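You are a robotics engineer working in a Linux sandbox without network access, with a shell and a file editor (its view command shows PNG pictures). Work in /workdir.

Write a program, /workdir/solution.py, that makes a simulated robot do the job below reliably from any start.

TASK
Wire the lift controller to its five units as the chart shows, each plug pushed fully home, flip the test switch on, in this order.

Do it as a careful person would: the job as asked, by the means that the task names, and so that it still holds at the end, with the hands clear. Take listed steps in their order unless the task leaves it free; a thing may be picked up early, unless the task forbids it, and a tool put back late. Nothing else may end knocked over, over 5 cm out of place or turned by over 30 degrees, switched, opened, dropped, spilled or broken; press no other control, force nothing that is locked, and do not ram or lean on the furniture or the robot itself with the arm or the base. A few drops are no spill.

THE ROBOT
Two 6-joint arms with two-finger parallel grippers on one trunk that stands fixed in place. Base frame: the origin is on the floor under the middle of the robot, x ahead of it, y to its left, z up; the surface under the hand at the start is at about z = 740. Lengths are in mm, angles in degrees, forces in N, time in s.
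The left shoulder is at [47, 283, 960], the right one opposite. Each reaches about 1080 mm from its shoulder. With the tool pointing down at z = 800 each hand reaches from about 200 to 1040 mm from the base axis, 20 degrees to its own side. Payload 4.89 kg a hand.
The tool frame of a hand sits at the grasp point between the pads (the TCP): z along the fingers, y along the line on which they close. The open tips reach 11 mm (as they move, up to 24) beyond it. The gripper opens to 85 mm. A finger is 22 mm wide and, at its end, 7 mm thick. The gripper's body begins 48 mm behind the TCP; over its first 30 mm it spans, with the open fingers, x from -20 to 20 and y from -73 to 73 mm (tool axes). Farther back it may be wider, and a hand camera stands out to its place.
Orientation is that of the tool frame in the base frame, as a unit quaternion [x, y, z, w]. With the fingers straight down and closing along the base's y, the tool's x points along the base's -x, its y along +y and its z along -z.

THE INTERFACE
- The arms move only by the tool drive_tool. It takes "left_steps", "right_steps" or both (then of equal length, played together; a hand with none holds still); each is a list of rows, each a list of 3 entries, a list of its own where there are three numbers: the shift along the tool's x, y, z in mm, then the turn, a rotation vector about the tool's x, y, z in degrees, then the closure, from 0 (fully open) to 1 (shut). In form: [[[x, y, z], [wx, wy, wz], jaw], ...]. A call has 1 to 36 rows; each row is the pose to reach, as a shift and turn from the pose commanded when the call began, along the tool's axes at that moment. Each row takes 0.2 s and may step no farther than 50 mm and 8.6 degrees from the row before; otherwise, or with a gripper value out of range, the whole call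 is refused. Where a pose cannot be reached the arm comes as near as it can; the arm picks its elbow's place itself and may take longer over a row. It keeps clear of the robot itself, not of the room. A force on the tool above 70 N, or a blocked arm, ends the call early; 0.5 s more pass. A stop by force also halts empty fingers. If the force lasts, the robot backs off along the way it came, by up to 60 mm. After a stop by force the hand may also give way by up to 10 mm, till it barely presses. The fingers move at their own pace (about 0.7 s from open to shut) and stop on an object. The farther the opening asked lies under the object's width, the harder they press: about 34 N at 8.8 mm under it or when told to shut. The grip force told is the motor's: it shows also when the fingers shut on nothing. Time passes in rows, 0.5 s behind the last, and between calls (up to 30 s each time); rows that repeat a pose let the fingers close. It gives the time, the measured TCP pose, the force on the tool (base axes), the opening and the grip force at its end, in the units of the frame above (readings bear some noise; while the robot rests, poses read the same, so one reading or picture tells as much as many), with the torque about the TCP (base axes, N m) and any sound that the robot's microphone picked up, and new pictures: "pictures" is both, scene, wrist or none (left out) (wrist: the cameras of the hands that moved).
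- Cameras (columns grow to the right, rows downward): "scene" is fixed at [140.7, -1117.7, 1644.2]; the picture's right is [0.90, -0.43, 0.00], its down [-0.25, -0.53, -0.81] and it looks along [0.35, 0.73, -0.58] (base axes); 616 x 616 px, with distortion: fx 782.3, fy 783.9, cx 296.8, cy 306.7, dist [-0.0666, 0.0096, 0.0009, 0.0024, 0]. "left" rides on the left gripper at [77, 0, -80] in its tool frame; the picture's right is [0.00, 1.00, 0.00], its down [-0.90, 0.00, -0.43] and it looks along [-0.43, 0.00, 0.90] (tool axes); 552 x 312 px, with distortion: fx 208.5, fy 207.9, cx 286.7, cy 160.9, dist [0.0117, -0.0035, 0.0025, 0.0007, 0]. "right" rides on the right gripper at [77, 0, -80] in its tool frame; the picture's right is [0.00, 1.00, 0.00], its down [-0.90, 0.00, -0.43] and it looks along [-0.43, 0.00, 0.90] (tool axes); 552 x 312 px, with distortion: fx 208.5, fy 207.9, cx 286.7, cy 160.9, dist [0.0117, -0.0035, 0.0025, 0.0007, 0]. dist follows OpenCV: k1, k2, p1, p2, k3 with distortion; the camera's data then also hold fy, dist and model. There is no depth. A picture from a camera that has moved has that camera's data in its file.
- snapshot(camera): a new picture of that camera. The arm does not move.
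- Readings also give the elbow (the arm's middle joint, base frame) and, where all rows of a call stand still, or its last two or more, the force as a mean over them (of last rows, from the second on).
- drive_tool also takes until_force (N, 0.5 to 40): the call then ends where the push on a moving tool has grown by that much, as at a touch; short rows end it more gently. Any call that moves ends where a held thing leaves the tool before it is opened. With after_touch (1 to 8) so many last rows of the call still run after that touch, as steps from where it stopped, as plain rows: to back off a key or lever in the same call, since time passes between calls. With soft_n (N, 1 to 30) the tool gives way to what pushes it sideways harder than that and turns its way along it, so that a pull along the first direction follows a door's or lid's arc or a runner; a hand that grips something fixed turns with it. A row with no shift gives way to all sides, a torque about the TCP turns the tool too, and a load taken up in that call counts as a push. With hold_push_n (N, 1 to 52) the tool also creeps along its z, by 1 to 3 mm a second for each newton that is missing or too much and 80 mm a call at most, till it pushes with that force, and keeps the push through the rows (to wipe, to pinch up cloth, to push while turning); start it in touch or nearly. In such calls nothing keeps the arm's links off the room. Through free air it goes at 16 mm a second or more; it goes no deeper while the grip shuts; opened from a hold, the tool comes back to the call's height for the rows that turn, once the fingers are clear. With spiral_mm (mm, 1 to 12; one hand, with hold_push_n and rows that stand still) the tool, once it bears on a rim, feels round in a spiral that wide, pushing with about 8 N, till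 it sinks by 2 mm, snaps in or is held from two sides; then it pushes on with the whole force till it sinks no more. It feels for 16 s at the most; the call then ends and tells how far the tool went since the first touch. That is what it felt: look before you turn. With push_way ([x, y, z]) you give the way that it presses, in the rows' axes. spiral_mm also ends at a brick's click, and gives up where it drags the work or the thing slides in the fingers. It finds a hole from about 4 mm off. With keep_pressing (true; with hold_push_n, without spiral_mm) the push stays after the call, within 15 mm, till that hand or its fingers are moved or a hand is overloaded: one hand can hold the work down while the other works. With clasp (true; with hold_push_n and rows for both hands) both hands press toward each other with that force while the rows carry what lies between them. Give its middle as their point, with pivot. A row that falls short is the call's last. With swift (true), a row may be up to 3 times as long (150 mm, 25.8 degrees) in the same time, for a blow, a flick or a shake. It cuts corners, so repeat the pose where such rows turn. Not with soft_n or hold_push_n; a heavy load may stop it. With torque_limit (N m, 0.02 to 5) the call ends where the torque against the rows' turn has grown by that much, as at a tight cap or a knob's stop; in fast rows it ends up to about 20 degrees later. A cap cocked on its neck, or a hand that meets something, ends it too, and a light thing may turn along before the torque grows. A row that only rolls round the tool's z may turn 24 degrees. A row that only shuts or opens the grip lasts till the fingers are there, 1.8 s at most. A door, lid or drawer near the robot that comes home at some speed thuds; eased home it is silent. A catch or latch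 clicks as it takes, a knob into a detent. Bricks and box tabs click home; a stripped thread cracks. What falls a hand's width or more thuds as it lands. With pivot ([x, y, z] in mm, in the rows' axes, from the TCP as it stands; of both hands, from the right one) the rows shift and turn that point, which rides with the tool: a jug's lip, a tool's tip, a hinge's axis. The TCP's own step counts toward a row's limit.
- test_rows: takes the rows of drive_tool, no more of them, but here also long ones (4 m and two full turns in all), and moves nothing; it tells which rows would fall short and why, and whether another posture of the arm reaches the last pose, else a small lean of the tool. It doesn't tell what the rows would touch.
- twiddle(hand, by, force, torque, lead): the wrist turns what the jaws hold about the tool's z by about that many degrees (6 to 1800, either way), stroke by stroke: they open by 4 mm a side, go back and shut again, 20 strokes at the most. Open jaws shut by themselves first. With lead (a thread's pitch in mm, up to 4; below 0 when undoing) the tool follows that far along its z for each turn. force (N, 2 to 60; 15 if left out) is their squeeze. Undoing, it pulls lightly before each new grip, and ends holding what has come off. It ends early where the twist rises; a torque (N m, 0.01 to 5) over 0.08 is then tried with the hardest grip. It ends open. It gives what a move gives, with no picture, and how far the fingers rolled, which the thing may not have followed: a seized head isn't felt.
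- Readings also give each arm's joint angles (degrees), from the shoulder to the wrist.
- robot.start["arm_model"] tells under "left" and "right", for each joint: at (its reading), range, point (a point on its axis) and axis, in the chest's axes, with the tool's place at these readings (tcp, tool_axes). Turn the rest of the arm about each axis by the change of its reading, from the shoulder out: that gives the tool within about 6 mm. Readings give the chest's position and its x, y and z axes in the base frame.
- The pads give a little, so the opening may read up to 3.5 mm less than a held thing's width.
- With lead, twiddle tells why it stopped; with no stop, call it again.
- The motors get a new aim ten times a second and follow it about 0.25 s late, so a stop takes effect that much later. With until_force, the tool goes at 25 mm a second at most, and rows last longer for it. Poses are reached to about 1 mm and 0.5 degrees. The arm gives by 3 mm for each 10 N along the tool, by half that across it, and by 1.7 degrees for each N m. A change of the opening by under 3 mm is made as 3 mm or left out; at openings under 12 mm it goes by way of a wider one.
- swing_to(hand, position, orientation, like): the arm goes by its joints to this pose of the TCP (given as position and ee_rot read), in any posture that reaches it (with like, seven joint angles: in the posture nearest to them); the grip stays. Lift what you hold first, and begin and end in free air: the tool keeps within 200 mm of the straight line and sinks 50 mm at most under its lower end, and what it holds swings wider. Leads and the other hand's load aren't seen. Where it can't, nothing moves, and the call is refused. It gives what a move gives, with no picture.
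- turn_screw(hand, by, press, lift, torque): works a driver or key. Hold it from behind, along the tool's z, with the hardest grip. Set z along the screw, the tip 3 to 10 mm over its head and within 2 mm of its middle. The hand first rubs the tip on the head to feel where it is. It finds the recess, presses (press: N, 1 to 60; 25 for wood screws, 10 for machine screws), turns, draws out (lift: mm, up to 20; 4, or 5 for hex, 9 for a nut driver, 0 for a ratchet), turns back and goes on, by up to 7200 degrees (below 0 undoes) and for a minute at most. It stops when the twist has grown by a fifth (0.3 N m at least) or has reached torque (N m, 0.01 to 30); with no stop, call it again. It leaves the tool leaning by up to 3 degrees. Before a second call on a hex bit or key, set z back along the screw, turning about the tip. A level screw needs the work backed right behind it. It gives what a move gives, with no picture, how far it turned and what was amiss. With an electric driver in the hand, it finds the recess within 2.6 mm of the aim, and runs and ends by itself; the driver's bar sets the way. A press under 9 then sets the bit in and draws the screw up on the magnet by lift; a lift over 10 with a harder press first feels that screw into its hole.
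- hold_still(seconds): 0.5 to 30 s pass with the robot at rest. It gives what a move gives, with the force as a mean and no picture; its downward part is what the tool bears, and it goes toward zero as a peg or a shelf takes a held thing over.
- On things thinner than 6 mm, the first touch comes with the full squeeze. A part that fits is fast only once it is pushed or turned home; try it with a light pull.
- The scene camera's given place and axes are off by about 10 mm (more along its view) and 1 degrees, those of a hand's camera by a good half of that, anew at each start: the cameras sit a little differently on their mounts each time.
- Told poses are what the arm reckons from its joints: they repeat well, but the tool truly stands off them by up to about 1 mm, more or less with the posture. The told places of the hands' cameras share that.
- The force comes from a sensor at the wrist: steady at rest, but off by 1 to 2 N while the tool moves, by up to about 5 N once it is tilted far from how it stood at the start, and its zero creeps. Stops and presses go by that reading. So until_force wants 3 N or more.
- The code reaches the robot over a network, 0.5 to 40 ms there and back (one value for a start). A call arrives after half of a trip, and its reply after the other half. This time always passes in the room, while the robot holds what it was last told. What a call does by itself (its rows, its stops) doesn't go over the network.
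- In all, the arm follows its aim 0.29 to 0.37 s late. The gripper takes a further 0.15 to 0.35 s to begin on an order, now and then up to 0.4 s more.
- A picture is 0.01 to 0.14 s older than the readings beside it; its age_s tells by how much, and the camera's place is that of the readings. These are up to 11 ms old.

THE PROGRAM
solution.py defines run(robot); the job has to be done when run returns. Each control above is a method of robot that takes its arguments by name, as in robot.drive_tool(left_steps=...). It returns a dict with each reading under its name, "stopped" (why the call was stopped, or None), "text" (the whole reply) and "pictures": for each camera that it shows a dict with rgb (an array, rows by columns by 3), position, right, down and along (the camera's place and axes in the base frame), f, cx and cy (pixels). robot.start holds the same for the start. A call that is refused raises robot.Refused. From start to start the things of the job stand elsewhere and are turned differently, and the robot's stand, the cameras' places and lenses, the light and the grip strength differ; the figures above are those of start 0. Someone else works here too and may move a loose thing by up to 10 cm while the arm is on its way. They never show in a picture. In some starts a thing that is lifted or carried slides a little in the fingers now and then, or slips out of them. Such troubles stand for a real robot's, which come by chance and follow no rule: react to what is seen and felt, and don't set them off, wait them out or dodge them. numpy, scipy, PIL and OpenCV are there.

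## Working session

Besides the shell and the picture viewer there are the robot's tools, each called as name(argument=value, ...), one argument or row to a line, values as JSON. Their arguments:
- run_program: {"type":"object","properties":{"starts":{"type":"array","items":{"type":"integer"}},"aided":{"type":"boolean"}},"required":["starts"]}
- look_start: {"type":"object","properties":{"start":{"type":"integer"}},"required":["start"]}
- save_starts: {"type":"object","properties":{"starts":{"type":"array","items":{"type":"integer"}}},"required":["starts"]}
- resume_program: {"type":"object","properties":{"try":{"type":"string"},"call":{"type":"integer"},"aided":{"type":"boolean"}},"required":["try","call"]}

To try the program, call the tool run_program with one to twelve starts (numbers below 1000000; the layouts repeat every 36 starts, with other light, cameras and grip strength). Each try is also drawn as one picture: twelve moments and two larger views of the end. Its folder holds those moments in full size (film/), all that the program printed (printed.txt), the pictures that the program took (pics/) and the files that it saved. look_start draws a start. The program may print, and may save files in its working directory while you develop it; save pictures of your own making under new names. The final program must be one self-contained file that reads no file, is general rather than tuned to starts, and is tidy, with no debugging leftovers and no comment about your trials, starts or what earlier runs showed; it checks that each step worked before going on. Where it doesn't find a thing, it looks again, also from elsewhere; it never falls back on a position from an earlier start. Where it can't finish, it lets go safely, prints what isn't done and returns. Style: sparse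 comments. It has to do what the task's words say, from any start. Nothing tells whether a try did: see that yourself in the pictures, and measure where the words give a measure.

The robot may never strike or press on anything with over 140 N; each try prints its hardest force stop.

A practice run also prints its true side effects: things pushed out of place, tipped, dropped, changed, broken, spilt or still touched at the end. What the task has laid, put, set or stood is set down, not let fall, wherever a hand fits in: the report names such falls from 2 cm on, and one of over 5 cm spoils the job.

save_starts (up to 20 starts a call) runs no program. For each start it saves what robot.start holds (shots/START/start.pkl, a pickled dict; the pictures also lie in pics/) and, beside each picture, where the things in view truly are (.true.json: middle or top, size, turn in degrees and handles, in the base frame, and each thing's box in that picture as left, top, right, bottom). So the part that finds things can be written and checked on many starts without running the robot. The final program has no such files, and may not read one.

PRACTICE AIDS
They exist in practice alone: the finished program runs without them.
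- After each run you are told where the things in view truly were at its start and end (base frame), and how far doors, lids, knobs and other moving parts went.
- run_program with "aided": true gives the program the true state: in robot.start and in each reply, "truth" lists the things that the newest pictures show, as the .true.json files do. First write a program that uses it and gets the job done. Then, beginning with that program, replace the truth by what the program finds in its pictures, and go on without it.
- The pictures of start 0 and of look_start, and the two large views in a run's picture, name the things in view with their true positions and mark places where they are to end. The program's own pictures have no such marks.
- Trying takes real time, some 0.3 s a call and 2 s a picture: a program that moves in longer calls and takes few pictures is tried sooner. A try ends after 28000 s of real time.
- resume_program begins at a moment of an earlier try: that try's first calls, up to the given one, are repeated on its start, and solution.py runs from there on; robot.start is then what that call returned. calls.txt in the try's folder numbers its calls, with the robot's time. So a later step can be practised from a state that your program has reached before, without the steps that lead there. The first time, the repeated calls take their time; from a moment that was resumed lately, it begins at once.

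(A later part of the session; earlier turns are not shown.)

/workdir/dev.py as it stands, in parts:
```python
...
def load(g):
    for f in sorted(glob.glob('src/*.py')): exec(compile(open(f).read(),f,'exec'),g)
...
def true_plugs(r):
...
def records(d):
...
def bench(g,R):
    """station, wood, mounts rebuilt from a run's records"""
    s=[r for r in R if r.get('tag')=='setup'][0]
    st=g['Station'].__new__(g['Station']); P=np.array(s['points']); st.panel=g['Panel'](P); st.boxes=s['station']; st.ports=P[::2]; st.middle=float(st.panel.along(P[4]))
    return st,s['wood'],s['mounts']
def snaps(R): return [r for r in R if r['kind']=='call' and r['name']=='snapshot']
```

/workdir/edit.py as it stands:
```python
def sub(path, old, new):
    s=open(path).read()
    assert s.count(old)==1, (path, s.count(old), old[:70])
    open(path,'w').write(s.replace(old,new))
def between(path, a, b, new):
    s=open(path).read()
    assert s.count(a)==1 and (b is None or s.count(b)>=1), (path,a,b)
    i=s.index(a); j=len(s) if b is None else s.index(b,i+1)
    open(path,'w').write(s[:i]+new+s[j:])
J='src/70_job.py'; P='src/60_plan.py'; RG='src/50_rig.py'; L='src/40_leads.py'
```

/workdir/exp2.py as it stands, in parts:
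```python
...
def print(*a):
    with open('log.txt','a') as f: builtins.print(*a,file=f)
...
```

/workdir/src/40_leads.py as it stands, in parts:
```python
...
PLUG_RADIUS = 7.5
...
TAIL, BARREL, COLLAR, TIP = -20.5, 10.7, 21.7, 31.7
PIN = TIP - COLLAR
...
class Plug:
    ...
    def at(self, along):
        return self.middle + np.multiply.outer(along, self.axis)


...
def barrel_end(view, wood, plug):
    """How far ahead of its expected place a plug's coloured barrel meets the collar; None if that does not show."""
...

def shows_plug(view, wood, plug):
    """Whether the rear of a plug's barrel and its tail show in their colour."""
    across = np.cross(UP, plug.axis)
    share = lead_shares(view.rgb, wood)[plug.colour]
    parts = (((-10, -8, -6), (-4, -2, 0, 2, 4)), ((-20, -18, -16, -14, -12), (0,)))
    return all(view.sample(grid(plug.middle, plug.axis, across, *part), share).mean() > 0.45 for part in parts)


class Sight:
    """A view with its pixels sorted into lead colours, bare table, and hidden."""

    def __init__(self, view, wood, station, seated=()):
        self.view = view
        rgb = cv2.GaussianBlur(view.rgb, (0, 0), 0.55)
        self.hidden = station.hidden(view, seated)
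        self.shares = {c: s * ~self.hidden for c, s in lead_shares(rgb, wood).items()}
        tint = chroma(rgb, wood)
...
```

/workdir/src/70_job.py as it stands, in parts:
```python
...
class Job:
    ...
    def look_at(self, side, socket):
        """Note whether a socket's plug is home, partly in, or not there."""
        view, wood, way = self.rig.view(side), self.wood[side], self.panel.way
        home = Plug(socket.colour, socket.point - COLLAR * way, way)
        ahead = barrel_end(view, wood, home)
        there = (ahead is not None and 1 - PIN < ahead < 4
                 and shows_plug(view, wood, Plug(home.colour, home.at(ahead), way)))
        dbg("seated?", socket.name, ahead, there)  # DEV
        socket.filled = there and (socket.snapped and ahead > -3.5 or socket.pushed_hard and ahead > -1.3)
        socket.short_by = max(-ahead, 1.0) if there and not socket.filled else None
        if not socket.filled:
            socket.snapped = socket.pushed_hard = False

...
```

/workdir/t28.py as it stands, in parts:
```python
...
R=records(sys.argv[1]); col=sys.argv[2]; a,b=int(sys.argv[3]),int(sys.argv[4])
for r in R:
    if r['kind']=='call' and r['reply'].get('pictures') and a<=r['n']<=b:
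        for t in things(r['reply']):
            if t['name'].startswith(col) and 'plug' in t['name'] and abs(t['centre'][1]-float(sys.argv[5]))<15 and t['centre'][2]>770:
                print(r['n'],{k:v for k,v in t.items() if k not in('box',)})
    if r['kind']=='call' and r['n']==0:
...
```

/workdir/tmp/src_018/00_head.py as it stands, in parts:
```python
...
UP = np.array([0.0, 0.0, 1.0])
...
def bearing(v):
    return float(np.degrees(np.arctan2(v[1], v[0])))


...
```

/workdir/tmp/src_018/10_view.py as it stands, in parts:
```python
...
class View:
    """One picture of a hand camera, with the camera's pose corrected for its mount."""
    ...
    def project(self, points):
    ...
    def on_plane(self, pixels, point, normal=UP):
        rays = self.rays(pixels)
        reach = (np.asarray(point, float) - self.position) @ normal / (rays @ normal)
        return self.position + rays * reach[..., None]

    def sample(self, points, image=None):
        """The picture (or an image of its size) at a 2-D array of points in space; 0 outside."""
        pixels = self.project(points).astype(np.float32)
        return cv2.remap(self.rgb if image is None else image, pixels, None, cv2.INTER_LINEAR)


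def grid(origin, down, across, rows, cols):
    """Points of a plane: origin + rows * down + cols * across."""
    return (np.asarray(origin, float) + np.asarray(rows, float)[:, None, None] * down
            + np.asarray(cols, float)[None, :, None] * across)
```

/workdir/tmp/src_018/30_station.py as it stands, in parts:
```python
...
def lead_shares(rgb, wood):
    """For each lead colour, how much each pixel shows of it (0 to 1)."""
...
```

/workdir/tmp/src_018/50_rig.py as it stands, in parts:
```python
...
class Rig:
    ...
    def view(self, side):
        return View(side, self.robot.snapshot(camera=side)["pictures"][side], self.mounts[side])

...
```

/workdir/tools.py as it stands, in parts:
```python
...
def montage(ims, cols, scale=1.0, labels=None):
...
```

View /workdir/tmp/a.png

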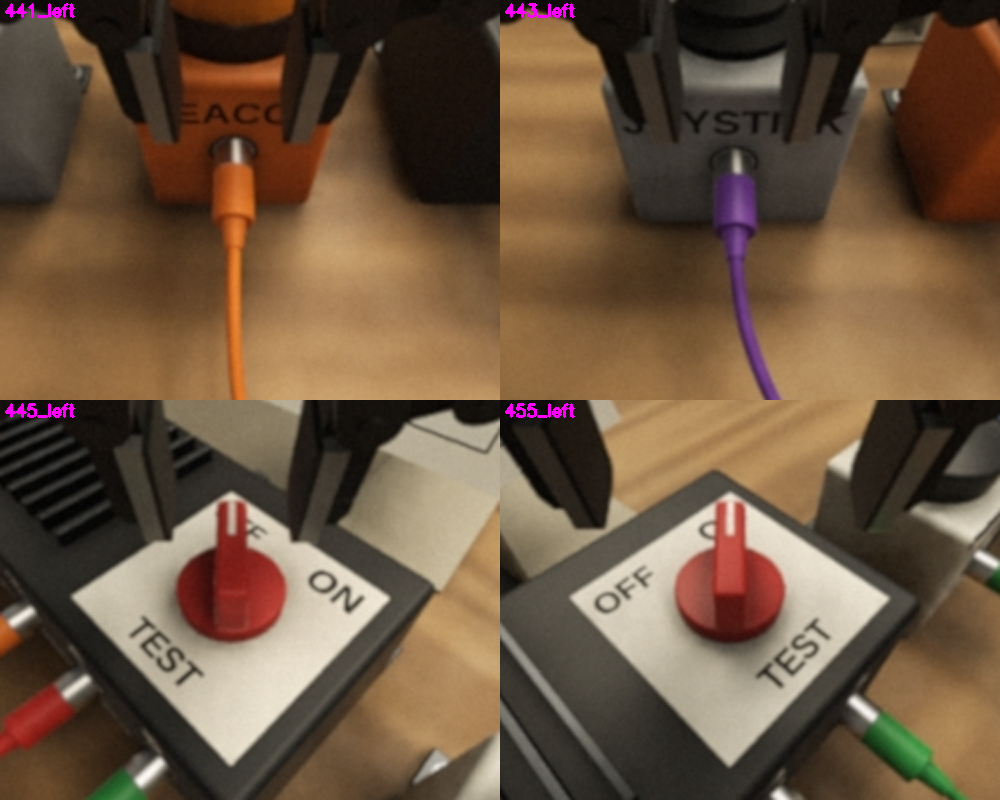

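run_program(
  starts=[112,113,114,115,116,117,118,119,120,121,122,123],
)

```text
start 112: the program ran to its end; ended at 619 s after 367 calls; force stops 0; side effects: none; picture: runs/023_start112/film.png
truly, at the start (base frame, mm): red lead middle [571.0, -142.0, 744.0]; red plug middle [651.0, 132.0, 748.0], turned -42.0 degrees; red plug middle [583.0, -432.0, 748.0], turned 27.0 degrees; blue lead middle [516.0, -21.0, 743.0]; blue plug middle [500.0, 272.0, 747.0], turned -174.0 degrees; blue plug middle [533.0, -314.0, 747.0], turned 3.0 degrees; green lead middle [591.0, -44.0, 743.0]; green plug middle [586.0, 250.0, 747.0], turned -178.0 degrees; green plug middle [584.0, -338.0, 747.0], turned -1.0 degrees; orange lead middle [716.0, -67.0, 743.0]; orange plug middle [697.0, -360.0, 747.0], turned 18.0 degrees; orange plug middle [734.0, 227.0, 747.0], turned -1.0 degrees; purple lead middle [639.0, 36.0, 743.0]; purple plug middle [728.0, -240.0, 748.0], turned -146.0 degrees; purple plug middle [612.0, 327.0, 748.0], turned 5.0 degrees; test switch middle [815.0, -75.0, 833.0], turned to 0.0 degrees (shut 0.0, open 90.0)
truly, at the end (base frame, mm): red lead middle [666.0, -152.0, 766.0]; red plug middle [749.0, -45.0, 785.0], turned -85.0 degrees; red plug middle [749.0, -375.0, 785.0], turned -92.0 degrees; blue lead middle [620.0, -124.0, 762.0]; blue plug middle [749.0, 45.0, 785.0], turned -86.0 degrees; blue plug middle [748.0, -285.0, 784.0], turned 99.0 degrees; green lead middle [602.0, -140.0, 759.0]; green plug middle [749.0, -90.0, 785.0], turned 83.0 degrees; green plug middle [749.0, -195.0, 785.0], turned -94.0 degrees; orange lead middle [639.0, 47.0, 760.0]; orange plug middle [749.0, 0.0, 785.0], turned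 -91.0 degrees; orange plug middle [749.0, 215.0, 785.0], turned -72.0 degrees; purple lead middle [640.0, 164.0, 758.0]; purple plug middle [749.0, 89.0, 785.0], turned -89.0 degrees; purple plug middle [749.0, 345.0, 785.0], turned -64.0 degrees; test switch middle [815.0, -76.0, 833.0], turned to 90.0 degrees (shut 0.0, open 90.0)
truly, parts that move: test switch turns from 0 (shut) to 90 (open) degrees: 0 at the start, 0 to 90 on the way, 90 at the end
All five leads are in and the test switch is on.

start 113: the program ran to its end; ended at 649 s after 375 calls; force stops 0; side effects: none; picture: runs/023_start113/film.png
truly, at the start (base frame, mm): red lead middle [512.0, -6.0, 743.0]; red plug middle [518.0, 288.0, 747.0], turned 5.0 degrees; red plug middle [505.0, -300.0, 747.0], turned 1.0 degrees; blue lead middle [563.0, -184.0, 743.0]; blue plug middle [558.0, 110.0, 747.0], turned 8.0 degrees; blue plug middle [567.0, -477.0, 747.0], turned 3.0 degrees; green lead middle [602.0, -62.0, 743.0]; green plug middle [610.0, 231.0, 747.0], turned -176.0 degrees; green plug middle [599.0, -355.0, 747.0], turned -1.0 degrees; orange lead middle [689.0, 10.0, 744.0]; orange plug middle [623.0, -272.0, 747.0], turned -30.0 degrees; orange plug middle [720.0, 302.0, 747.0], turned 169.0 degrees; purple lead middle [632.0, -48.0, 744.0]; purple plug middle [671.0, -334.0, 747.0], turned 169.0 degrees; purple plug middle [566.0, 236.0, 747.0], turned 1.0 degrees; test switch middle [815.0, -125.0, 833.0], turned to 0.0 degrees (shut 0.0, open 90.0)
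truly, at the end (base frame, mm): red lead middle [619.0, -270.0, 756.0]; red plug middle [749.0, -95.0, 785.0], turned 87.0 degrees; red plug middle [749.0, -425.0, 785.0], turned 117.0 degrees; blue lead middle [622.0, -178.0, 759.0]; blue plug middle [749.0, -5.0, 785.0], turned -81.0 degrees; blue plug middle [749.0, -335.0, 785.0], turned 106.0 degrees; green lead middle [620.0, -140.0, 761.0]; green plug middle [748.0, -140.0, 786.0], turned -136.0 degrees; green plug middle [749.0, -245.0, 785.0], turned 99.0 degrees; orange lead middle [676.0, 34.0, 760.0]; orange plug middle [749.0, -50.0, 785.0], turned -104.0 degrees; orange plug middle [749.0, 165.0, 785.0], turned 89.0 degrees; purple lead middle [643.0, 102.0, 763.0]; purple plug middle [749.0, 40.0, 785.0], turned -89.0 degrees; purple plug middle [748.0, 294.0, 785.0], turned -79.0 degrees; test switch middle [815.0, -125.0, 833.0], turned to 90.0 degrees (shut 0.0, open 90.0)
truly, parts that move: test switch turns from 0 (shut) to 90 (open) degrees: 0 at the start, 0 to 90 on the way, 90 at the end
All five leads are in and the test switch is on.

start 114: the program ran to its end; ended at 612 s after 374 calls; force stops 0; side effects: none; picture: runs/023_start114/film.png
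truly, at the start (base frame, mm): red lead middle [608.0, -183.0, 743.0]; red plug middle [566.0, 106.0, 747.0], turned 0.0 degrees; red plug middle [652.0, -473.0, 747.0], turned 176.0 degrees; blue lead middle [602.0, 14.0, 744.0]; blue plug middle [603.0, 304.0, 747.0], turned 3.0 degrees; blue plug middle [508.0, -253.0, 747.0], turned 139.0 degrees; green lead middle [706.0, -117.0, 743.0]; green plug middle [635.0, 165.0, 747.0], turned 3.0 degrees; green plug middle [778.0, -401.0, 747.0], turned -168.0 degrees; orange lead middle [724.0, 83.0, 744.0]; orange plug middle [661.0, -202.0, 747.0], turned 170.0 degrees; orange plug middle [791.0, 367.0, 747.0], turned -11.0 degrees; purple lead middle [716.0, 55.0, 745.0]; purple plug middle [716.0, -238.0, 747.0], turned 176.0 degrees; purple plug middle [709.0, 350.0, 747.0], turned -4.0 degrees; test switch middle [865.0, -125.0, 833.0], turned to 0.0 degrees (shut 0.0, open 90.0)
truly, at the end (base frame, mm): red lead middle [668.0, -260.0, 759.0]; red plug middle [799.0, -95.0, 785.0], turned -87.0 degrees; red plug middle [798.0, -426.0, 785.0], turned 102.0 degrees; blue lead middle [668.0, -180.0, 771.0]; blue plug middle [799.0, -5.0, 785.0], turned -90.0 degrees; blue plug middle [799.0, -335.0, 785.0], turned 91.0 degrees; green lead middle [740.0, -123.0, 765.0]; green plug middle [799.0, -140.0, 785.0], turned 95.0 degrees; green plug middle [799.0, -245.0, 785.0], turned -90.0 degrees; orange lead middle [695.0, 10.0, 772.0]; orange plug middle [799.0, -50.0, 785.0], turned -94.0 degrees; orange plug middle [799.0, 165.0, 785.0], turned -86.0 degrees; purple lead middle [699.0, 102.0, 766.0]; purple plug middle [799.0, 39.0, 785.0], turned -89.0 degrees; purple plug middle [799.0, 294.0, 785.0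], turned -89.0 degrees; test switch middle [865.0, -126.0, 833.0], turned to 90.0 degrees (shut 0.0, open 90.0)
truly, parts that move: test switch turns from 0 (shut) to 90 (open) degrees: 0 at the start, 0 to 90 on the way, 90 at the end
All five leads are in and the test switch is on.

start 115: the program ran to its end; ended at 617 s after 376 calls; force stops 0; side effects: none; picture: runs/023_start115/film.png
truly, at the start (base frame, mm): red lead middle [551.0, -95.0, 744.0]; red plug middle [553.0, 175.0, 747.0], turned -156.0 degrees; red plug middle [524.0, -369.0, 747.0], turned 16.0 degrees; blue lead middle [541.0, 8.0, 746.0]; blue plug middle [514.0, 300.0, 747.0], turned 3.0 degrees; blue plug middle [565.0, -284.0, 747.0], turned -179.0 degrees; green lead middle [601.0, -14.0, 743.0]; green plug middle [606.0, 279.0, 747.0], turned 19.0 degrees; green plug middle [594.0, -308.0, 747.0], turned 147.0 degrees; orange lead middle [639.0, -39.0, 743.0]; orange plug middle [626.0, -333.0, 747.0], turned 79.0 degrees; orange plug middle [651.0, 254.0, 747.0], turned 0.0 degrees; purple lead middle [691.0, 11.0, 743.0]; purple plug middle [668.0, -282.0, 747.0], turned 77.0 degrees; purple plug middle [712.0, 303.0, 747.0], turned -2.0 degrees; test switch middle [815.0, -75.0, 833.0], turned to 0.0 degrees (shut 0.0, open 90.0)
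truly, at the end (base frame, mm): red lead middle [626.0, -191.0, 758.0]; red plug middle [749.0, -45.0, 785.0], turned -90.0 degrees; red plug middle [748.0, -375.0, 785.0], turned 95.0 degrees; blue lead middle [617.0, -121.0, 758.0]; blue plug middle [748.0, 45.0, 784.0], turned -86.0 degrees; blue plug middle [748.0, -285.0, 785.0], turned -93.0 degrees; green lead middle [642.0, -62.0, 781.0]; green plug middle [749.0, -90.0, 785.0], turned -86.0 degrees; green plug middle [749.0, -195.0, 785.0], turned -90.0 degrees; orange lead middle [639.0, 58.0, 769.0]; orange plug middle [749.0, 0.0, 785.0], turned 91.0 degrees; orange plug middle [749.0, 215.0, 785.0], turned 85.0 degrees; purple lead middle [610.0, 199.0, 760.0]; purple plug middle [749.0, 90.0, 785.0], turned -91.0 degrees; purple plug middle [749.0, 344.0, 785.0], turned -88.0 degrees; test switch middle [815.0, -76.0, 833.0], turned to 90.0 degrees (shut 0.0, open 90.0)
truly, parts that move: test switch turns from 0 (shut) to 90 (open) degrees: 0 at the start, 0 to 90 on the way, 90 at the end
All five leads are in and the test switch is on.

start 116: the program ran to its end; ended at 616 s after 361 calls; force stops 0; side effects: none; picture: runs/023_start116/film.png
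truly, at the start (base frame, mm): red lead middle [532.0, 28.0, 744.0]; red plug middle [557.0, 305.0, 747.0], turned 18.0 degrees; red plug middle [518.0, -251.0, 748.0], turned -163.0 degrees; blue lead middle [537.0, -108.0, 745.0]; blue plug middle [689.0, 131.0, 751.0], turned -142.0 degrees; blue plug middle [484.0, -391.0, 747.0], turned 0.0 degrees; green lead middle [631.0, -168.0, 743.0]; green plug middle [622.0, 126.0, 747.0], turned 175.0 degrees; green plug middle [640.0, -462.0, 747.0], turned 176.0 degrees; orange lead middle [591.0, 49.0, 743.0]; orange plug middle [569.0, -244.0, 747.0], turned 20.0 degrees; orange plug middle [610.0, 342.0, 747.0], turned -1.0 degrees; purple lead middle [668.0, -16.0, 743.0]; purple plug middle [659.0, -308.0, 747.0], turned 180.0 degrees; purple plug middle [694.0, 275.0, 747.0], turned -3.0 degrees; test switch middle [815.0, -75.0, 833.0], turned to 0.0 degrees (shut 0.0, open 90.0)
truly, at the end (base frame, mm): red lead middle [619.0, -207.0, 756.0]; red plug middle [749.0, -45.0, 785.0], turned -89.0 degrees; red plug middle [748.0, -375.0, 785.0], turned -97.0 degrees; blue lead middle [619.0, -121.0, 759.0]; blue plug middle [749.0, 45.0, 785.0], turned 85.0 degrees; blue plug middle [749.0, -285.0, 785.0], turned 94.0 degrees; green lead middle [613.0, -162.0, 760.0]; green plug middle [749.0, -90.0, 785.0], turned -91.0 degrees; green plug middle [749.0, -196.0, 785.0], turned -93.0 degrees; orange lead middle [602.0, 101.0, 759.0]; orange plug middle [749.0, 0.0, 785.0], turned 92.0 degrees; orange plug middle [749.0, 215.0, 785.0], turned 73.0 degrees; purple lead middle [631.0, 180.0, 758.0]; purple plug middle [749.0, 90.0, 785.0], turned -90.0 degrees; purple plug middle [749.0, 345.0, 785.0],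 turned -24.0 degrees; test switch middle [815.0, -76.0, 833.0], turned to 90.0 degrees (shut 0.0, open 90.0)
truly, parts that move: test switch turns from 0 (shut) to 90 (open) degrees: 0 at the start, 0 to 90 on the way, 90 at the end
All five leads are in and the test switch is on.

start 117: the program ran to its end; ended at 993 s after 622 calls; force stops 0; side effects: none; picture: runs/023_start117/film.png
truly, at the start (base frame, mm): red lead middle [531.0, 47.0, 743.0]; red plug middle [529.0, 340.0, 747.0], turned 6.0 degrees; red plug middle [532.0, -247.0, 747.0], turned 3.0 degrees; blue lead middle [553.0, -55.0, 743.0]; blue plug middle [543.0, 239.0, 747.0], turned 7.0 degrees; blue plug middle [561.0, -349.0, 747.0], turned 5.0 degrees; green lead middle [590.0, -17.0, 747.0]; green plug middle [610.0, 271.0, 747.0], turned -12.0 degrees; green plug middle [636.0, -303.0, 747.0], turned -169.0 degrees; orange lead middle [640.0, 97.0, 743.0]; orange plug middle [659.0, -193.0, 747.0], turned -165.0 degrees; orange plug middle [663.0, 390.0, 747.0], turned -7.0 degrees; purple lead middle [603.0, 48.0, 746.0]; purple plug middle [615.0, -233.0, 747.0], turned 10.0 degrees; purple plug middle [685.0, 322.0, 747.0], turned 161.0 degrees; test switch middle [815.0, -75.0, 833.0], turned to 0.0 degrees (shut 0.0, open 90.0)
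truly, at the end (base frame, mm): red lead middle [676.0, -140.0, 770.0]; red plug middle [748.0, -45.0, 784.0], turned -83.0 degrees; red plug middle [748.0, -374.0, 785.0], turned 118.0 degrees; blue lead middle [653.0, -102.0, 761.0]; blue plug middle [748.0, 45.0, 784.0], turned -83.0 degrees; blue plug middle [748.0, -285.0, 784.0], turned 133.0 degrees; green lead middle [673.0, -44.0, 767.0]; green plug middle [749.0, -90.0, 785.0], turned -92.0 degrees; green plug middle [748.0, -196.0, 785.0], turned -86.0 degrees; orange lead middle [620.0, 93.0, 753.0]; orange plug middle [748.0, -1.0, 784.0], turned 174.0 degrees; orange plug middle [749.0, 215.0, 784.0], turned -69.0 degrees; purple lead middle [638.0, 178.0, 757.0]; purple plug middle [748.0, 89.0, 785.0], turned -87.0 degrees; purple plug middle [749.0, 345.0, 784.0], turned 82.0 degrees; test switch middle [815.0, -75.0, 833.0], turned to 0.0 degrees (shut 0.0, open 90.0)
truly, parts that move: test switch turns from 0 (shut) to 90 (open) degrees: 0 at the start, 0 to 0 on the way, 0 at the end
Stopped: some plugs could not be brought home
Not done: the green plug in HORN.
Not done: the test switch.

start 118: the program ran to its end; ended at 582 s after 360 calls; force stops 0; side effects: none; picture: runs/023_start118/film.png
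truly, at the start (base frame, mm): red lead middle [492.0, -44.0, 743.0]; red plug middle [501.0, 250.0, 747.0], turned 4.0 degrees; red plug middle [483.0, -337.0, 747.0], turned 1.0 degrees; blue lead middle [578.0, 17.0, 743.0]; blue plug middle [585.0, 310.0, 747.0], turned -5.0 degrees; blue plug middle [570.0, -277.0, 747.0], turned 178.0 degrees; green lead middle [659.0, -62.0, 744.0]; green plug middle [589.0, 222.0, 747.0], turned 9.0 degrees; green plug middle [716.0, -349.0, 747.0], turned -177.0 degrees; orange lead middle [623.0, 24.0, 743.0]; orange plug middle [635.0, -269.0, 747.0], turned 9.0 degrees; orange plug middle [622.0, 318.0, 747.0], turned 10.0 degrees; purple lead middle [707.0, 148.0, 743.0]; purple plug middle [706.0, -146.0, 747.0], turned 82.0 degrees; purple plug middle [707.0, 441.0, 747.0], turned 2.0 degrees; test switch middle [815.0, -75.0, 833.0], turned to 0.0 degrees (shut 0.0, open 90.0)
truly, at the end (base frame, mm): red lead middle [617.0, -218.0, 760.0]; red plug middle [749.0, -45.0, 785.0], turned -87.0 degrees; red plug middle [748.0, -375.0, 785.0], turned 93.0 degrees; blue lead middle [618.0, -123.0, 760.0]; blue plug middle [749.0, 45.0, 785.0], turned -44.0 degrees; blue plug middle [749.0, -285.0, 785.0], turned -94.0 degrees; green lead middle [606.0, -111.0, 760.0]; green plug middle [749.0, -90.0, 785.0], turned 90.0 degrees; green plug middle [749.0, -195.0, 785.0], turned 93.0 degrees; orange lead middle [618.0, 77.0, 761.0]; orange plug middle [749.0, 0.0, 785.0], turned -94.0 degrees; orange plug middle [749.0, 215.0, 785.0], turned -77.0 degrees; purple lead middle [636.0, 174.0, 758.0]; purple plug middle [749.0, 89.0, 785.0], turned 77.0 degrees; purple plug middle [749.0, 345.0, 785.0], turned -79.0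 degrees; test switch middle [815.0, -76.0, 833.0], turned to 90.0 degrees (shut 0.0, open 90.0)
truly, parts that move: test switch turns from 0 (shut) to 90 (open) degrees: 0 at the start, 0 to 90 on the way, 90 at the end
All five leads are in and the test switch is on.

start 119: the program ran to its end; ended at 912 s after 522 calls; force stops 0; side effects: none; picture: runs/023_start119/film.png
truly, at the start (base frame, mm): red lead middle [657.0, 139.0, 743.0]; red plug middle [693.0, 429.0, 747.0], turned -6.0 degrees; red plug middle [620.0, -149.0, 747.0], turned 132.0 degrees; blue lead middle [608.0, 166.0, 744.0]; blue plug middle [655.0, 444.0, 747.0], turned 151.0 degrees; blue plug middle [661.0, -115.0, 747.0], turned 9.0 degrees; green lead middle [808.0, 11.0, 743.0]; green plug middle [813.0, 304.0, 747.0], turned 5.0 degrees; green plug middle [807.0, -282.0, 747.0], turned 177.0 degrees; orange lead middle [756.0, 223.0, 746.0]; orange plug middle [831.0, -54.0, 747.0], turned -180.0 degrees; orange plug middle [761.0, 499.0, 747.0], turned -30.0 degrees; purple lead middle [778.0, 128.0, 745.0]; purple plug middle [975.0, -41.0, 747.0], turned -91.0 degrees; purple plug middle [588.0, 330.0, 748.0], turned 58.0 degrees; test switch middle [915.0, 25.0, 833.0], turned to 0.0 degrees (shut 0.0, open 90.0)
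truly, at the end (base frame, mm): red lead middle [720.0, -113.0, 757.0]; red plug middle [849.0, 55.0, 784.0], turned 10.0 degrees; red plug middle [849.0, -275.0, 785.0], turned -91.0 degrees; blue lead middle [737.0, 3.0, 762.0]; blue plug middle [848.0, 144.0, 785.0], turned -45.0 degrees; blue plug middle [848.0, -185.0, 785.0], turned 81.0 degrees; green lead middle [767.0, 34.0, 767.0]; green plug middle [849.0, 10.0, 785.0], turned 100.0 degrees; green plug middle [849.0, -95.0, 785.0], turned 101.0 degrees; orange lead middle [742.0, 210.0, 767.0]; orange plug middle [848.0, 101.0, 785.0], turned -88.0 degrees; orange plug middle [849.0, 315.0, 785.0], turned -78.0 degrees; purple lead middle [727.0, 273.0, 761.0]; purple plug middle [848.0, 190.0, 786.0], turned -86.0 degrees; purple plug middle [849.0, 445.0, 785.0], turned -88.0 degrees; test switch middle [915.0, 25.0, 833.0], turned to 90.0 degrees (shut 0.0, open 90.0)
truly, parts that move: test switch turns from 0 (shut) to 90 (open) degrees: 0 at the start, 0 to 90 on the way, 90 at the end
All five leads are in and the test switch is on.

start 120: the program ran to its end; ended at 690 s after 414 calls; force stops 0; side effects: none; picture: runs/023_start120/film.png
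truly, at the start (base frame, mm): red lead middle [507.0, -55.0, 743.0]; red plug middle [510.0, 239.0, 747.0], turned 6.0 degrees; red plug middle [502.0, -348.0, 747.0], turned 2.0 degrees; blue lead middle [529.0, -218.0, 743.0]; blue plug middle [525.0, 75.0, 747.0], turned 9.0 degrees; blue plug middle [532.0, -512.0, 747.0], turned 3.0 degrees; green lead middle [604.0, -286.0, 743.0]; green plug middle [595.0, 7.0, 747.0], turned 161.0 degrees; green plug middle [612.0, -580.0, 747.0], turned 144.0 degrees; orange lead middle [623.0, -118.0, 745.0]; orange plug middle [628.0, -410.0, 747.0], turned -3.0 degrees; orange plug middle [646.0, 170.0, 747.0], turned 166.0 degrees; purple lead middle [686.0, 14.0, 743.0]; purple plug middle [666.0, -278.0, 747.0], turned -13.0 degrees; purple plug middle [685.0, 308.0, 747.0], turned 7.0 degrees; test switch middle [815.0, -175.0, 833.0], turned to 0.0 degrees (shut 0.0, open 90.0)
truly, at the end (base frame, mm): red lead middle [618.0, -305.0, 758.0]; red plug middle [749.0, -145.0, 785.0], turned -89.0 degrees; red plug middle [749.0, -475.0, 785.0], turned 125.0 degrees; blue lead middle [619.0, -230.0, 756.0]; blue plug middle [749.0, -55.0, 785.0], turned -87.0 degrees; blue plug middle [749.0, -385.0, 785.0], turned 100.0 degrees; green lead middle [621.0, -197.0, 761.0]; green plug middle [749.0, -190.0, 785.0], turned -92.0 degrees; green plug middle [749.0, -295.0, 785.0], turned -147.0 degrees; orange lead middle [643.0, -40.0, 761.0]; orange plug middle [748.0, -100.0, 786.0], turned -91.0 degrees; orange plug middle [748.0, 116.0, 785.0], turned 92.0 degrees; purple lead middle [667.0, 38.0, 774.0]; purple plug middle [748.0, -11.0, 785.0], turned -92.0 degrees; purple plug middle [749.0, 245.0, 785.0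], turned -82.0 degrees; test switch middle [815.0, -175.0, 833.0], turned to 90.0 degrees (shut 0.0, open 90.0)
truly, parts that move: test switch turns from 0 (shut) to 90 (open) degrees: 0 at the start, 0 to 90 on the way, 90 at the end
All five leads are in and the test switch is on.

start 121: the program ran to its end; ended at 686 s after 414 calls; force stops 0; side effects: none; picture: runs/023_start121/film.png
truly, at the start (base frame, mm): red lead middle [509.0, -23.0, 743.0]; red plug middle [511.0, 271.0, 747.0], turned 6.0 degrees; red plug middle [506.0, -317.0, 747.0], turned 2.0 degrees; blue lead middle [630.0, 34.0, 743.0]; blue plug middle [536.0, 310.0, 747.0], turned 21.0 degrees; blue plug middle [661.0, -254.0, 747.0], turned -5.0 degrees; green lead middle [556.0, 55.0, 745.0]; green plug middle [603.0, 336.0, 751.0], turned 157.0 degrees; green plug middle [579.0, -237.0, 747.0], turned 5.0 degrees; orange lead middle [615.0, 129.0, 744.0]; orange plug middle [638.0, -158.0, 747.0], turned 16.0 degrees; orange plug middle [589.0, 416.0, 747.0], turned -166.0 degrees; purple lead middle [701.0, 196.0, 743.0]; purple plug middle [696.0, -98.0, 747.0], turned 81.0 degrees; purple plug middle [705.0, 490.0, 747.0], turned 1.0 degrees; test switch middle [815.0, -25.0, 833.0], turned to 0.0 degrees (shut 0.0, open 90.0)
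truly, at the end (base frame, mm): red lead middle [617.0, -164.0, 758.0]; red plug middle [749.0, 5.0, 785.0], turned -85.0 degrees; red plug middle [749.0, -325.0, 785.0], turned 106.0 degrees; blue lead middle [625.0, -38.0, 761.0]; blue plug middle [749.0, 95.0, 785.0], turned -88.0 degrees; blue plug middle [748.0, -235.0, 785.0], turned 131.0 degrees; green lead middle [632.0, -19.0, 766.0]; green plug middle [749.0, -40.0, 785.0], turned 90.0 degrees; green plug middle [749.0, -145.0, 785.0], turned 84.0 degrees; orange lead middle [660.0, 92.0, 772.0]; orange plug middle [749.0, 50.0, 785.0], turned 90.0 degrees; orange plug middle [749.0, 265.0, 785.0], turned -45.0 degrees; purple lead middle [610.0, 255.0, 757.0]; purple plug middle [749.0, 140.0, 785.0], turned -91.0 degrees; purple plug middle [749.0, 395.0, 785.0], turned -86.0 degrees; test switch middle [815.0, -26.0, 833.0], turned to 90.0 degrees (shut 0.0, open 90.0)
truly, parts that move: test switch turns from 0 (shut) to 90 (open) degrees: 0 at the start, 0 to 90 on the way, 90 at the end
All five leads are in and the test switch is on.

start 122: the program ran to its end; ended at 560 s after 344 calls; force stops 0; side effects: none; picture: runs/023_start122/film.png
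truly, at the start (base frame, mm): red lead middle [490.0, -23.0, 743.0]; red plug middle [481.0, 271.0, 747.0], turned 8.0 degrees; red plug middle [497.0, -316.0, 747.0], turned 4.0 degrees; blue lead middle [599.0, -92.0, 743.0]; blue plug middle [541.0, 195.0, 747.0], turned 174.0 degrees; blue plug middle [655.0, -380.0, 747.0], turned 12.0 degrees; green lead middle [547.0, -15.0, 743.0]; green plug middle [524.0, 278.0, 747.0], turned 37.0 degrees; green plug middle [570.0, -308.0, 747.0], turned 42.0 degrees; orange lead middle [665.0, 124.0, 743.0]; orange plug middle [661.0, -167.0, 747.0], turned -12.0 degrees; orange plug middle [675.0, 416.0, 747.0], turned 179.0 degrees; purple lead middle [666.0, 4.0, 744.0]; purple plug middle [617.0, -282.0, 748.0], turned -11.0 degrees; purple plug middle [705.0, 291.0, 747.0], turned 177.0 degrees; test switch middle [815.0, -75.0, 833.0], turned to 0.0 degrees (shut 0.0, open 90.0)
truly, at the end (base frame, mm): red lead middle [664.0, -149.0, 772.0]; red plug middle [749.0, -45.0, 785.0], turned -90.0 degrees; red plug middle [748.0, -375.0, 785.0], turned 99.0 degrees; blue lead middle [619.0, -117.0, 757.0]; blue plug middle [749.0, 45.0, 785.0], turned -89.0 degrees; blue plug middle [749.0, -285.0, 785.0], turned 94.0 degrees; green lead middle [629.0, -80.0, 764.0]; green plug middle [749.0, -90.0, 785.0], turned -90.0 degrees; green plug middle [749.0, -195.0, 785.0], turned -172.0 degrees; orange lead middle [609.0, 94.0, 756.0]; orange plug middle [749.0, 0.0, 785.0], turned 96.0 degrees; orange plug middle [749.0, 215.0, 785.0], turned -87.0 degrees; purple lead middle [639.0, 160.0, 759.0]; purple plug middle [749.0, 90.0, 785.0], turned -91.0 degrees; purple plug middle [749.0, 345.0, 785.0], turned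 89.0 degrees; test switch middle [815.0, -76.0, 833.0], turned to 90.0 degrees (shut 0.0, open 90.0)
truly, parts that move: test switch turns from 0 (shut) to 90 (open) degrees: 0 at the start, 0 to 90 on the way, 90 at the end
All five leads are in and the test switch is on.

start 123: the program ran to its end; ended at 644 s after 387 calls; force stops 0; side effects: none; picture: runs/023_start123/film.png
truly, at the start (base frame, mm): red lead middle [623.0, -183.0, 744.0]; red plug middle [572.0, 88.0, 748.0], turned -153.0 degrees; red plug middle [607.0, -468.0, 748.0], turned 6.0 degrees; blue lead middle [582.0, -24.0, 743.0]; blue plug middle [572.0, 260.0, 748.0], turned -175.0 degrees; blue plug middle [660.0, -278.0, 750.0], turned 96.0 degrees; green lead middle [674.0, -123.0, 747.0]; green plug middle [530.0, -48.0, 748.0], turned -53.0 degrees; green plug middle [649.0, -379.0, 748.0], turned -12.0 degrees; orange lead middle [747.0, 77.0, 743.0]; orange plug middle [700.0, -211.0, 748.0], turned 0.0 degrees; orange plug middle [795.0, 366.0, 748.0], turned 3.0 degrees; purple lead middle [706.0, -32.0, 746.0]; purple plug middle [733.0, -309.0, 748.0], turned -15.0 degrees; purple plug middle [635.0, 246.0, 748.0], turned -175.0 degrees; test switch middle [865.0, -125.0, 833.0], turned to 0.0 degrees (shut 0.0, open 90.0)
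truly, at the end (base frame, mm): red lead middle [667.0, -264.0, 761.0]; red plug middle [799.0, -95.0, 785.0], turned -87.0 degrees; red plug middle [798.0, -425.0, 785.0], turned 95.0 degrees; blue lead middle [668.0, -169.0, 763.0]; blue plug middle [799.0, -5.0, 785.0], turned -88.0 degrees; blue plug middle [798.0, -335.0, 785.0], turned 98.0 degrees; green lead middle [724.0, -111.0, 764.0]; green plug middle [799.0, -140.0, 785.0], turned 87.0 degrees; green plug middle [799.0, -245.0, 785.0], turned 90.0 degrees; orange lead middle [748.0, 62.0, 759.0]; orange plug middle [799.0, -50.0, 785.0], turned 95.0 degrees; orange plug middle [799.0, 165.0, 785.0], turned -90.0 degrees; purple lead middle [726.0, 87.0, 778.0]; purple plug middle [799.0, 40.0, 785.0], turned 89.0 degrees; purple plug middle [799.0, 294.0, 785.0], turned -89.0 degrees; test switch middle [865.0, -126.0, 833.0], turned to 90.0 degrees (shut 0.0, open 90.0)
truly, parts that move: test switch turns from 0 (shut) to 90 (open) degrees: 0 at the start, 0 to 90 on the way, 90 at the end
All five leads are in and the test switch is on.
```

```bash
cd /workdir && python3 - <<'E'
from dev import *
import os
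D='runs/023_start117/pics/'
ims=[];lab=[]
L=[]
for f in sorted(glob.glob(D+'*.json')):
    j=json.load(open(f)); p=j['position']
    if p[2]<935 and abs(p[1]+195)<12 and 'scene' not in f: L.append((os.path.basename(f)[:-5],p))
print(L); print(len(glob.glob(D+'*.png')), j.keys())
for n,p in L[:12]:
    im=cv2.imread(D+n+'.png')[::-1,::-1]; ims.append(cv2.resize(np.ascontiguousarray(im[70:230,195:335]),None,fx=2.2,fy=2.2,interpolation=cv2.INTER_CUBIC)); lab.append(n)
cv2.imwrite('tmp/a.png',montage(ims,4,1,lab))
E
```

```text
[('246_right', [625.3, -195.8, 913.8]), ('450_right', [661.2, -195.2, 927.1]), ('570_right', [648.3, -184.5, 888.7]), ('580_right', [661.4, -195.6, 927.2]), ('633_right', [661.4, -195.3, 927.7]), ('669_right', [648.6, -186.4, 890.8])]
159 dict_keys(['position', 'right', 'down', 'along', 'f', 'cx', 'cy', 'fy', 'dist', 'model', 'age_s'])
```

View /workdir/tmp/a.png

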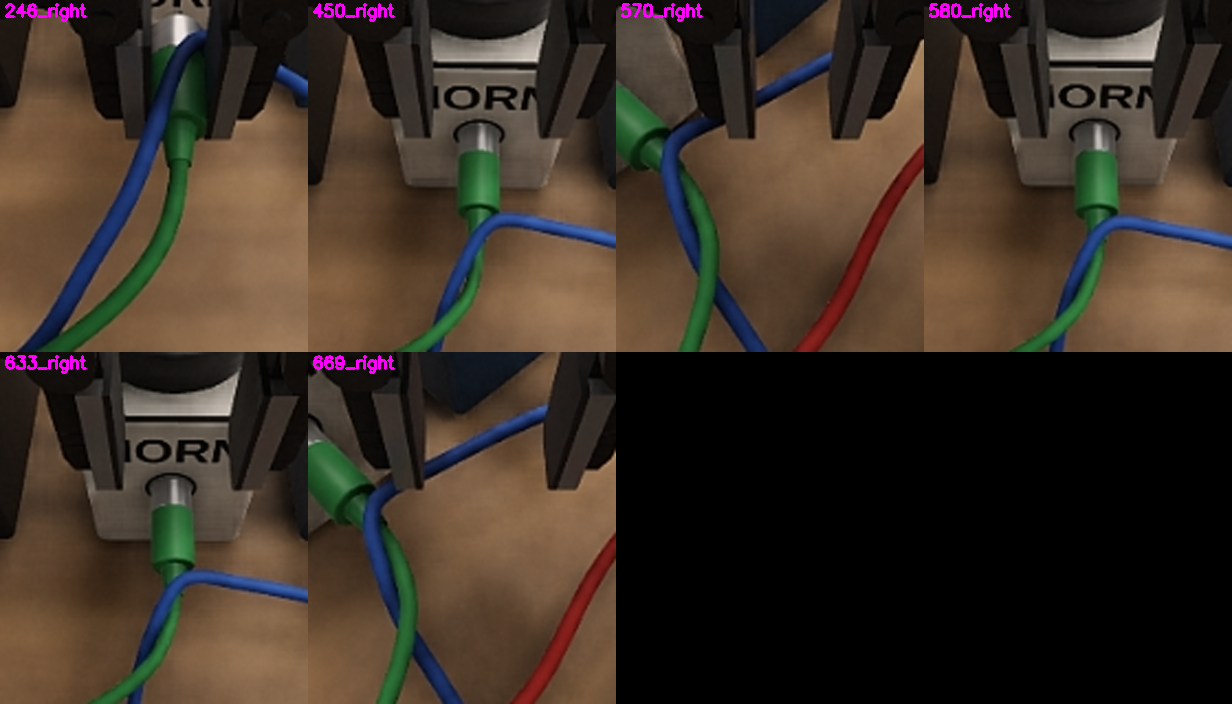

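```bash
cd /workdir && python3 - <<'E'
from edit import *
between(L,'def shows_plug(','class Sight:','''def plug_colours(view, wood, plug, parts):
    """For each part of a plug, given by offsets along and across it: how much its own colour and others show."""
    shares = lead_shares(view.rgb, wood)
    layers = np.dstack([shares.pop(plug.colour), np.max(list(shares.values()), axis=0)])
    return [view.sample(grid(plug.middle, plug.axis, np.cross(UP, plug.axis), *part), layers) for part in parts]


def shows_plug(view, wood, plug):
    """Whether the rear of a plug's barrel and its tail show in their colour, where no other cord lies over them."""
    parts = plug_colours(view, wood, plug, (((-10, -8, -6), (-4, -2, 0, 2, 4)), ((-20, -18, -16, -14, -12), (0,))))
    own, foreign = np.array([part.mean((0, 1)) for part in parts]).T
    return bool((own + 0.8 * foreign).min() > 0.45 and own.max() > 0.4)


def is_draped(view, wood, plug):
    """Whether another cord lies over the front of a plug's barrel."""
    top = Plug(plug.colour, plug.middle + PLUG_RADIUS * UP, plug.axis)
    front = plug_colours(view, wood, top, [(np.arange(-3, BARREL + 2), (-3, 0, 3))])[0]
    return bool(front[..., 1].mean(1).max() > 0.4)


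''')
sub(J,'''        ahead = barrel_end(view, wood, home)
        there =''','''        ahead = 0.0 if socket.snapped and is_draped(view, wood, home) else barrel_end(view, wood, home)
        there =''')
E
cat > t32.py <<'E'
from dev import *
load(globals())
import os
def old_shows(view, wood, plug):
    across = np.cross(UP, plug.axis)
    share = lead_shares(view.rgb, wood)[plug.colour]
    parts = (((-10, -8, -6), (-4, -2, 0, 2, 4)), ((-20, -18, -16, -14, -12), (0,)))
    return all(view.sample(grid(plug.middle, plug.axis, across, *part), share).mean() > 0.45 for part in parts)
cols='purple blue orange red green'.split()
if not os.path.exists('tmp/seats.pkl'):
    S=[]
    for d in sorted(glob.glob('runs/01[368]_*')):
        R=records(d)
        try: st,wood,mounts=bench(globals(),R)
        except Exception: continue
        P=np.array([r for r in R if r.get('tag')=='setup'][0]['points'])
        for r in snaps(R):
            (side,pic),=r['reply']['pictures'].items()
            v=View(side,pic,mounts[side]); tcp=np.array(r['reply'][side+'_position'])
            if abs(bearing(v.axes[:,2]))>8 or not 790<tcp[2]<875: continue
            for k,p in enumerate(P):
                if abs(tcp[1]-p[1])<8 and -62<tcp[0]-p[0]<-5:
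                    tp=[q for q in true_plugs(r['reply']) if q[0]==cols[k//2] and abs(q[1][1]-p[1])<6 and abs(q[1][2]-785)<6 and q[1][0]>p[0]-40]
                    S.append((d[5:],r['n'],k,side,pic,mounts[side],wood[side],p,st.panel.way,tp[0][1][0]-p[0]+16.2 if tp else None))
    pickle.dump(S,open('tmp/seats.pkl','wb'))
S=pickle.load(open('tmp/seats.pkl','rb'))
import collections; C=collections.Counter(); odd=[]
for run,n,k,side,pic,mount,wood,p,way,true in S:
    v=View(side,pic,mount); home=Plug(cols[k//2],p-COLLAR*way,way); a=barrel_end(v,wood,home); dr=is_draped(v,wood,home)
    ok=a is not None and 1-PIN<a<4
    old=ok and old_shows(v,wood,Plug(home.colour,home.at(a),way)); new=ok and shows_plug(v,wood,Plug(home.colour,home.at(a),way))
    snapped=shows_plug(v,wood,home) if dr else new and a>-3.5
    kind='none' if true is None else 'home' if true>-1.8 else 'short'
    C[kind,'old',old,'new',new,'draped',dr,'filled if snapped',snapped]+=1
    if (kind=='home' and (dr or not snapped)) or (kind=='none' and (new or snapped)): odd.append((run,n,k,kind,a and round(a,1),dr,snapped,pic))
for c in sorted(C): print(c,C[c])
for o in odd[:20]: print(o[:-1])
if odd: cv2.imwrite('tmp/a.png',montage([cv2.resize(np.ascontiguousarray(o[-1]['rgb'][::-1,::-1,::-1][70:230,195:335]),None,fx=1.6,fy=1.6) for o in odd[:12]],6,1,[f'{o[1]} {o[3]}' for o in odd[:12]]))
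E
python3 t32.py
```

```text
Traceback (most recent call last):
  File "/workdir/t32.py", line 19, in <module>
    v=View(side,pic,mounts[side]); tcp=np.array(r['reply'][side+'_position'])
                                                ~~~~~~~~~~^^^^^^^^^^^^^^^^^^
KeyError: 'left_position'
```

```bash
cd /workdir && python3 - <<'E'
s=open('t32.py').read()
s=s.replace("""        for r in snaps(R):
""","""        for r in R:
            if r['kind']!='call': continue
            if 'left_position' in r['reply']: last=r['reply']
            if r['name']!='snapshot': continue
""").replace("r['reply'][side+'_position']","last[side+'_position']")
open('t32.py','w').write(s)
E
python3 t32.py
```

```text
('home', 'old', True, 'new', True, 'draped', False, 'filled if snapped', False) 2
('home', 'old', True, 'new', True, 'draped', False, 'filled if snapped', True) 717
('none', 'old', False, 'new', False, 'draped', False, 'filled if snapped', False) 209
('none', 'old', False, 'new', False, 'draped', True, 'filled if snapped', True) 1
('none', 'old', False, 'new', True, 'draped', True, 'filled if snapped', False) 1
('none', 'old', True, 'new', True, 'draped', False, 'filled if snapped', False) 6
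('none', 'old', True, 'new', True, 'draped', False, 'filled if snapped', True) 146
('short', 'old', True, 'new', True, 'draped', False, 'filled if snapped', False) 10
('short', 'old', True, 'new', True, 'draped', False, 'filled if snapped', True) 7
('013_start0', 39, 3, 'none', 1.2, False, True)
('013_start0', 90, 6, 'none', 0.6, False, True)
('013_start0', 113, 4, 'none', 3.6, False, True)
('013_start0', 133, 0, 'none', -0.8, False, True)
('013_start0', 155, 9, 'none', 2.0, False, True)
('013_start0', 173, 7, 'none', 1.6, False, True)
('013_start0', 191, 2, 'none', -0.0, False, True)
('013_start0', 211, 8, 'none', 4.0, False, True)
('013_start1', 141, 2, 'none', 3.0, False, True)
('013_start1', 223, 8, 'none', 2.4, False, True)
('013_start11', 35, 2, 'none', 3.6, False, True)
('013_start11', 112, 3, 'none', 1.6, False, True)
('013_start11', 131, 4, 'none', 3.2, False, True)
('013_start11', 188, 8, 'none', 3.0, False, True)
('013_start11', 232, 6, 'none', 3.2, False, True)
('013_start11', 284, 0, 'none', 1.6, False, True)
('013_start2', 38, 2, 'none', 2.2, False, True)
('013_start2', 157, 6, 'none', 1.2, False, True)
('013_start2', 221, 0, 'none', -1.8, False, True)
('013_start2', 244, 8, 'none', 3.0, False, True)
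```

```bash
cd /workdir && python3 - <<'E'
s=open('t32.py').read()
s=s.replace("    ok=a is not None","    if v.position[0]-p[0]<-122: continue\n    ok=a is not None")
s+='''
for n in (450,580,633):
    j=json.load(open(f'runs/023_start117/pics/{n}_right.json')); j['rgb']=cv2.imread(f'runs/023_start117/pics/{n}_right.png')[...,::-1]
    v=View('right',j); way=np.array([1.,0,0]); p=v.on_plane([[278.7,180.5]],[0,0,785])[0]; wood=np.median(v.rgb[20:90,150:400].reshape(-1,3),axis=0)
    home=Plug('green',p-COLLAR*way,way); a=barrel_end(v,wood,home); q=Plug('green',home.at(a),way)
    print(n,p,a,old_shows(v,wood,q),shows_plug(v,wood,q),is_draped(v,wood,home))
'''
open('t32.py','w').write(s)
E
python3 t32.py
```

```text
('home', 'old', True, 'new', True, 'draped', False, 'filled if snapped', False) 2
('home', 'old', True, 'new', True, 'draped', False, 'filled if snapped', True) 700
('none', 'old', False, 'new', False, 'draped', False, 'filled if snapped', False) 12
('none', 'old', False, 'new', False, 'draped', True, 'filled if snapped', True) 1
('none', 'old', True, 'new', True, 'draped', False, 'filled if snapped', False) 1
('short', 'old', True, 'new', True, 'draped', False, 'filled if snapped', False) 10
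('short', 'old', True, 'new', True, 'draped', False, 'filled if snapped', True) 7
('013_start31', 33, 1, 'home', -4.4, False, False)
('013_start31', 35, 1, 'home', -3.8, False, False)
('016_start19', 240, 3, 'none', None, True, True)
('018_start28', 435, 0, 'none', -6.4, False, False)
450 [ 756.96 -201.55  785.  ] -0.6000000000000547 False True False
580 [ 756.32 -201.79  785.  ] -0.6000000000000547 False True False
633 [ 757.33 -201.64  785.  ] -1.6000000000000512 False True False
```

```bash
cd /workdir && cat > t33.py <<'E'
from dev import *
load(globals())
S=pickle.load(open('tmp/seats.pkl','rb')); cols='purple blue orange red green'.split()
rows=[]
for run,n,k,side,pic,mount,wood,p,way,true in S:
    v=View(side,pic,mount)
    if true is None or v.position[0]-p[0]<-122: continue
    home=Plug(cols[k//2],p-COLLAR*way,way); a=barrel_end(v,wood,home)
    rows.append((a,true,k,run,n,v,home))
H=[r for r in rows if r[1]>-1.8]
for k in range(10):
    a=np.array([r[0] for r in H if r[2]==k]); print(k,len(a),np.percentile(a,[0,5,50,95,100]))
print([(round(r[0],1),round(r[1],1)) for r in rows if r[1]<=-1.8])
H.sort(key=lambda r:r[0]); ims=[];lab=[]
for a,t,k,run,n,v,home in H[:10]:
    c=v.project(home.middle); x0,y0=int(c[0])-25,int(c[1])-30
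    im=cv2.resize(np.ascontiguousarray(v.rgb[y0:y0+70,x0:x0+50,::-1].astype(np.uint8)),None,fx=5,fy=5,interpolation=cv2.INTER_CUBIC)
    for s,col in ((BARREL,(0,255,0)),(BARREL+a,(0,0,255)),(COLLAR,(255,255,0))):
        q=(v.project(home.at(s)+7.5*UP)-[x0,y0]+.5)*5; cv2.circle(im,(int(q[0]),int(q[1])),2,col,-1)
    ims.append(im); lab.append(f'{run[:3]}_{run[9:]}:{n} {a:.1f} {t:.1f}')
cv2.imwrite('tmp/a.png',montage(ims,5,1,lab))
E
python3 t33.py
```

```text
0 72 [-1.4  -0.89 -0.    0.69  1.  ]
1 57 [-4.4  -2.08 -0.4   0.44  1.4 ]
2 72 [-2.2  -1.69 -0.2   0.4   0.6 ]
3 68 [-2.  -1.8 -0.2  0.4  0.6]
4 72 [-1.6  -1.2  -0.2   0.69  0.8 ]
5 71 [-2.  -1.3 -0.4  0.2  0.6]
6 74 [-3.2  -1.4  -0.2   0.47  0.6 ]
7 72 [-1.6 -1.6 -0.4  0.6  1.2]
8 72 [-1.4  -1.   -0.2   0.29  1.  ]
9 72 [-2.4  -1.89 -0.2   0.2   0.4 ]
[(-8.6, np.float64(-7.0)), (-2.2, np.float64(-2.8)), (-1.4, np.float64(-1.9)), (-1.8, np.float64(-2.0)), (-2.0, np.float64(-1.9)), (-1.8, np.float64(-2.0)), (-2.2, np.float64(-2.8)), (-1.6, np.float64(-2.0)), (-8.8, np.float64(-3.5)), (-6.8, np.float64(-4.5)), (-8.2, np.float64(-12.9)), (-7.8, np.float64(-13.1)), (-7.6, np.float64(-13.1)), (-7.0, np.float64(-13.1)), (-7.8, np.float64(-13.1)), (-7.8, np.float64(-13.1)), (-7.6, np.float64(-13.1))]
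```

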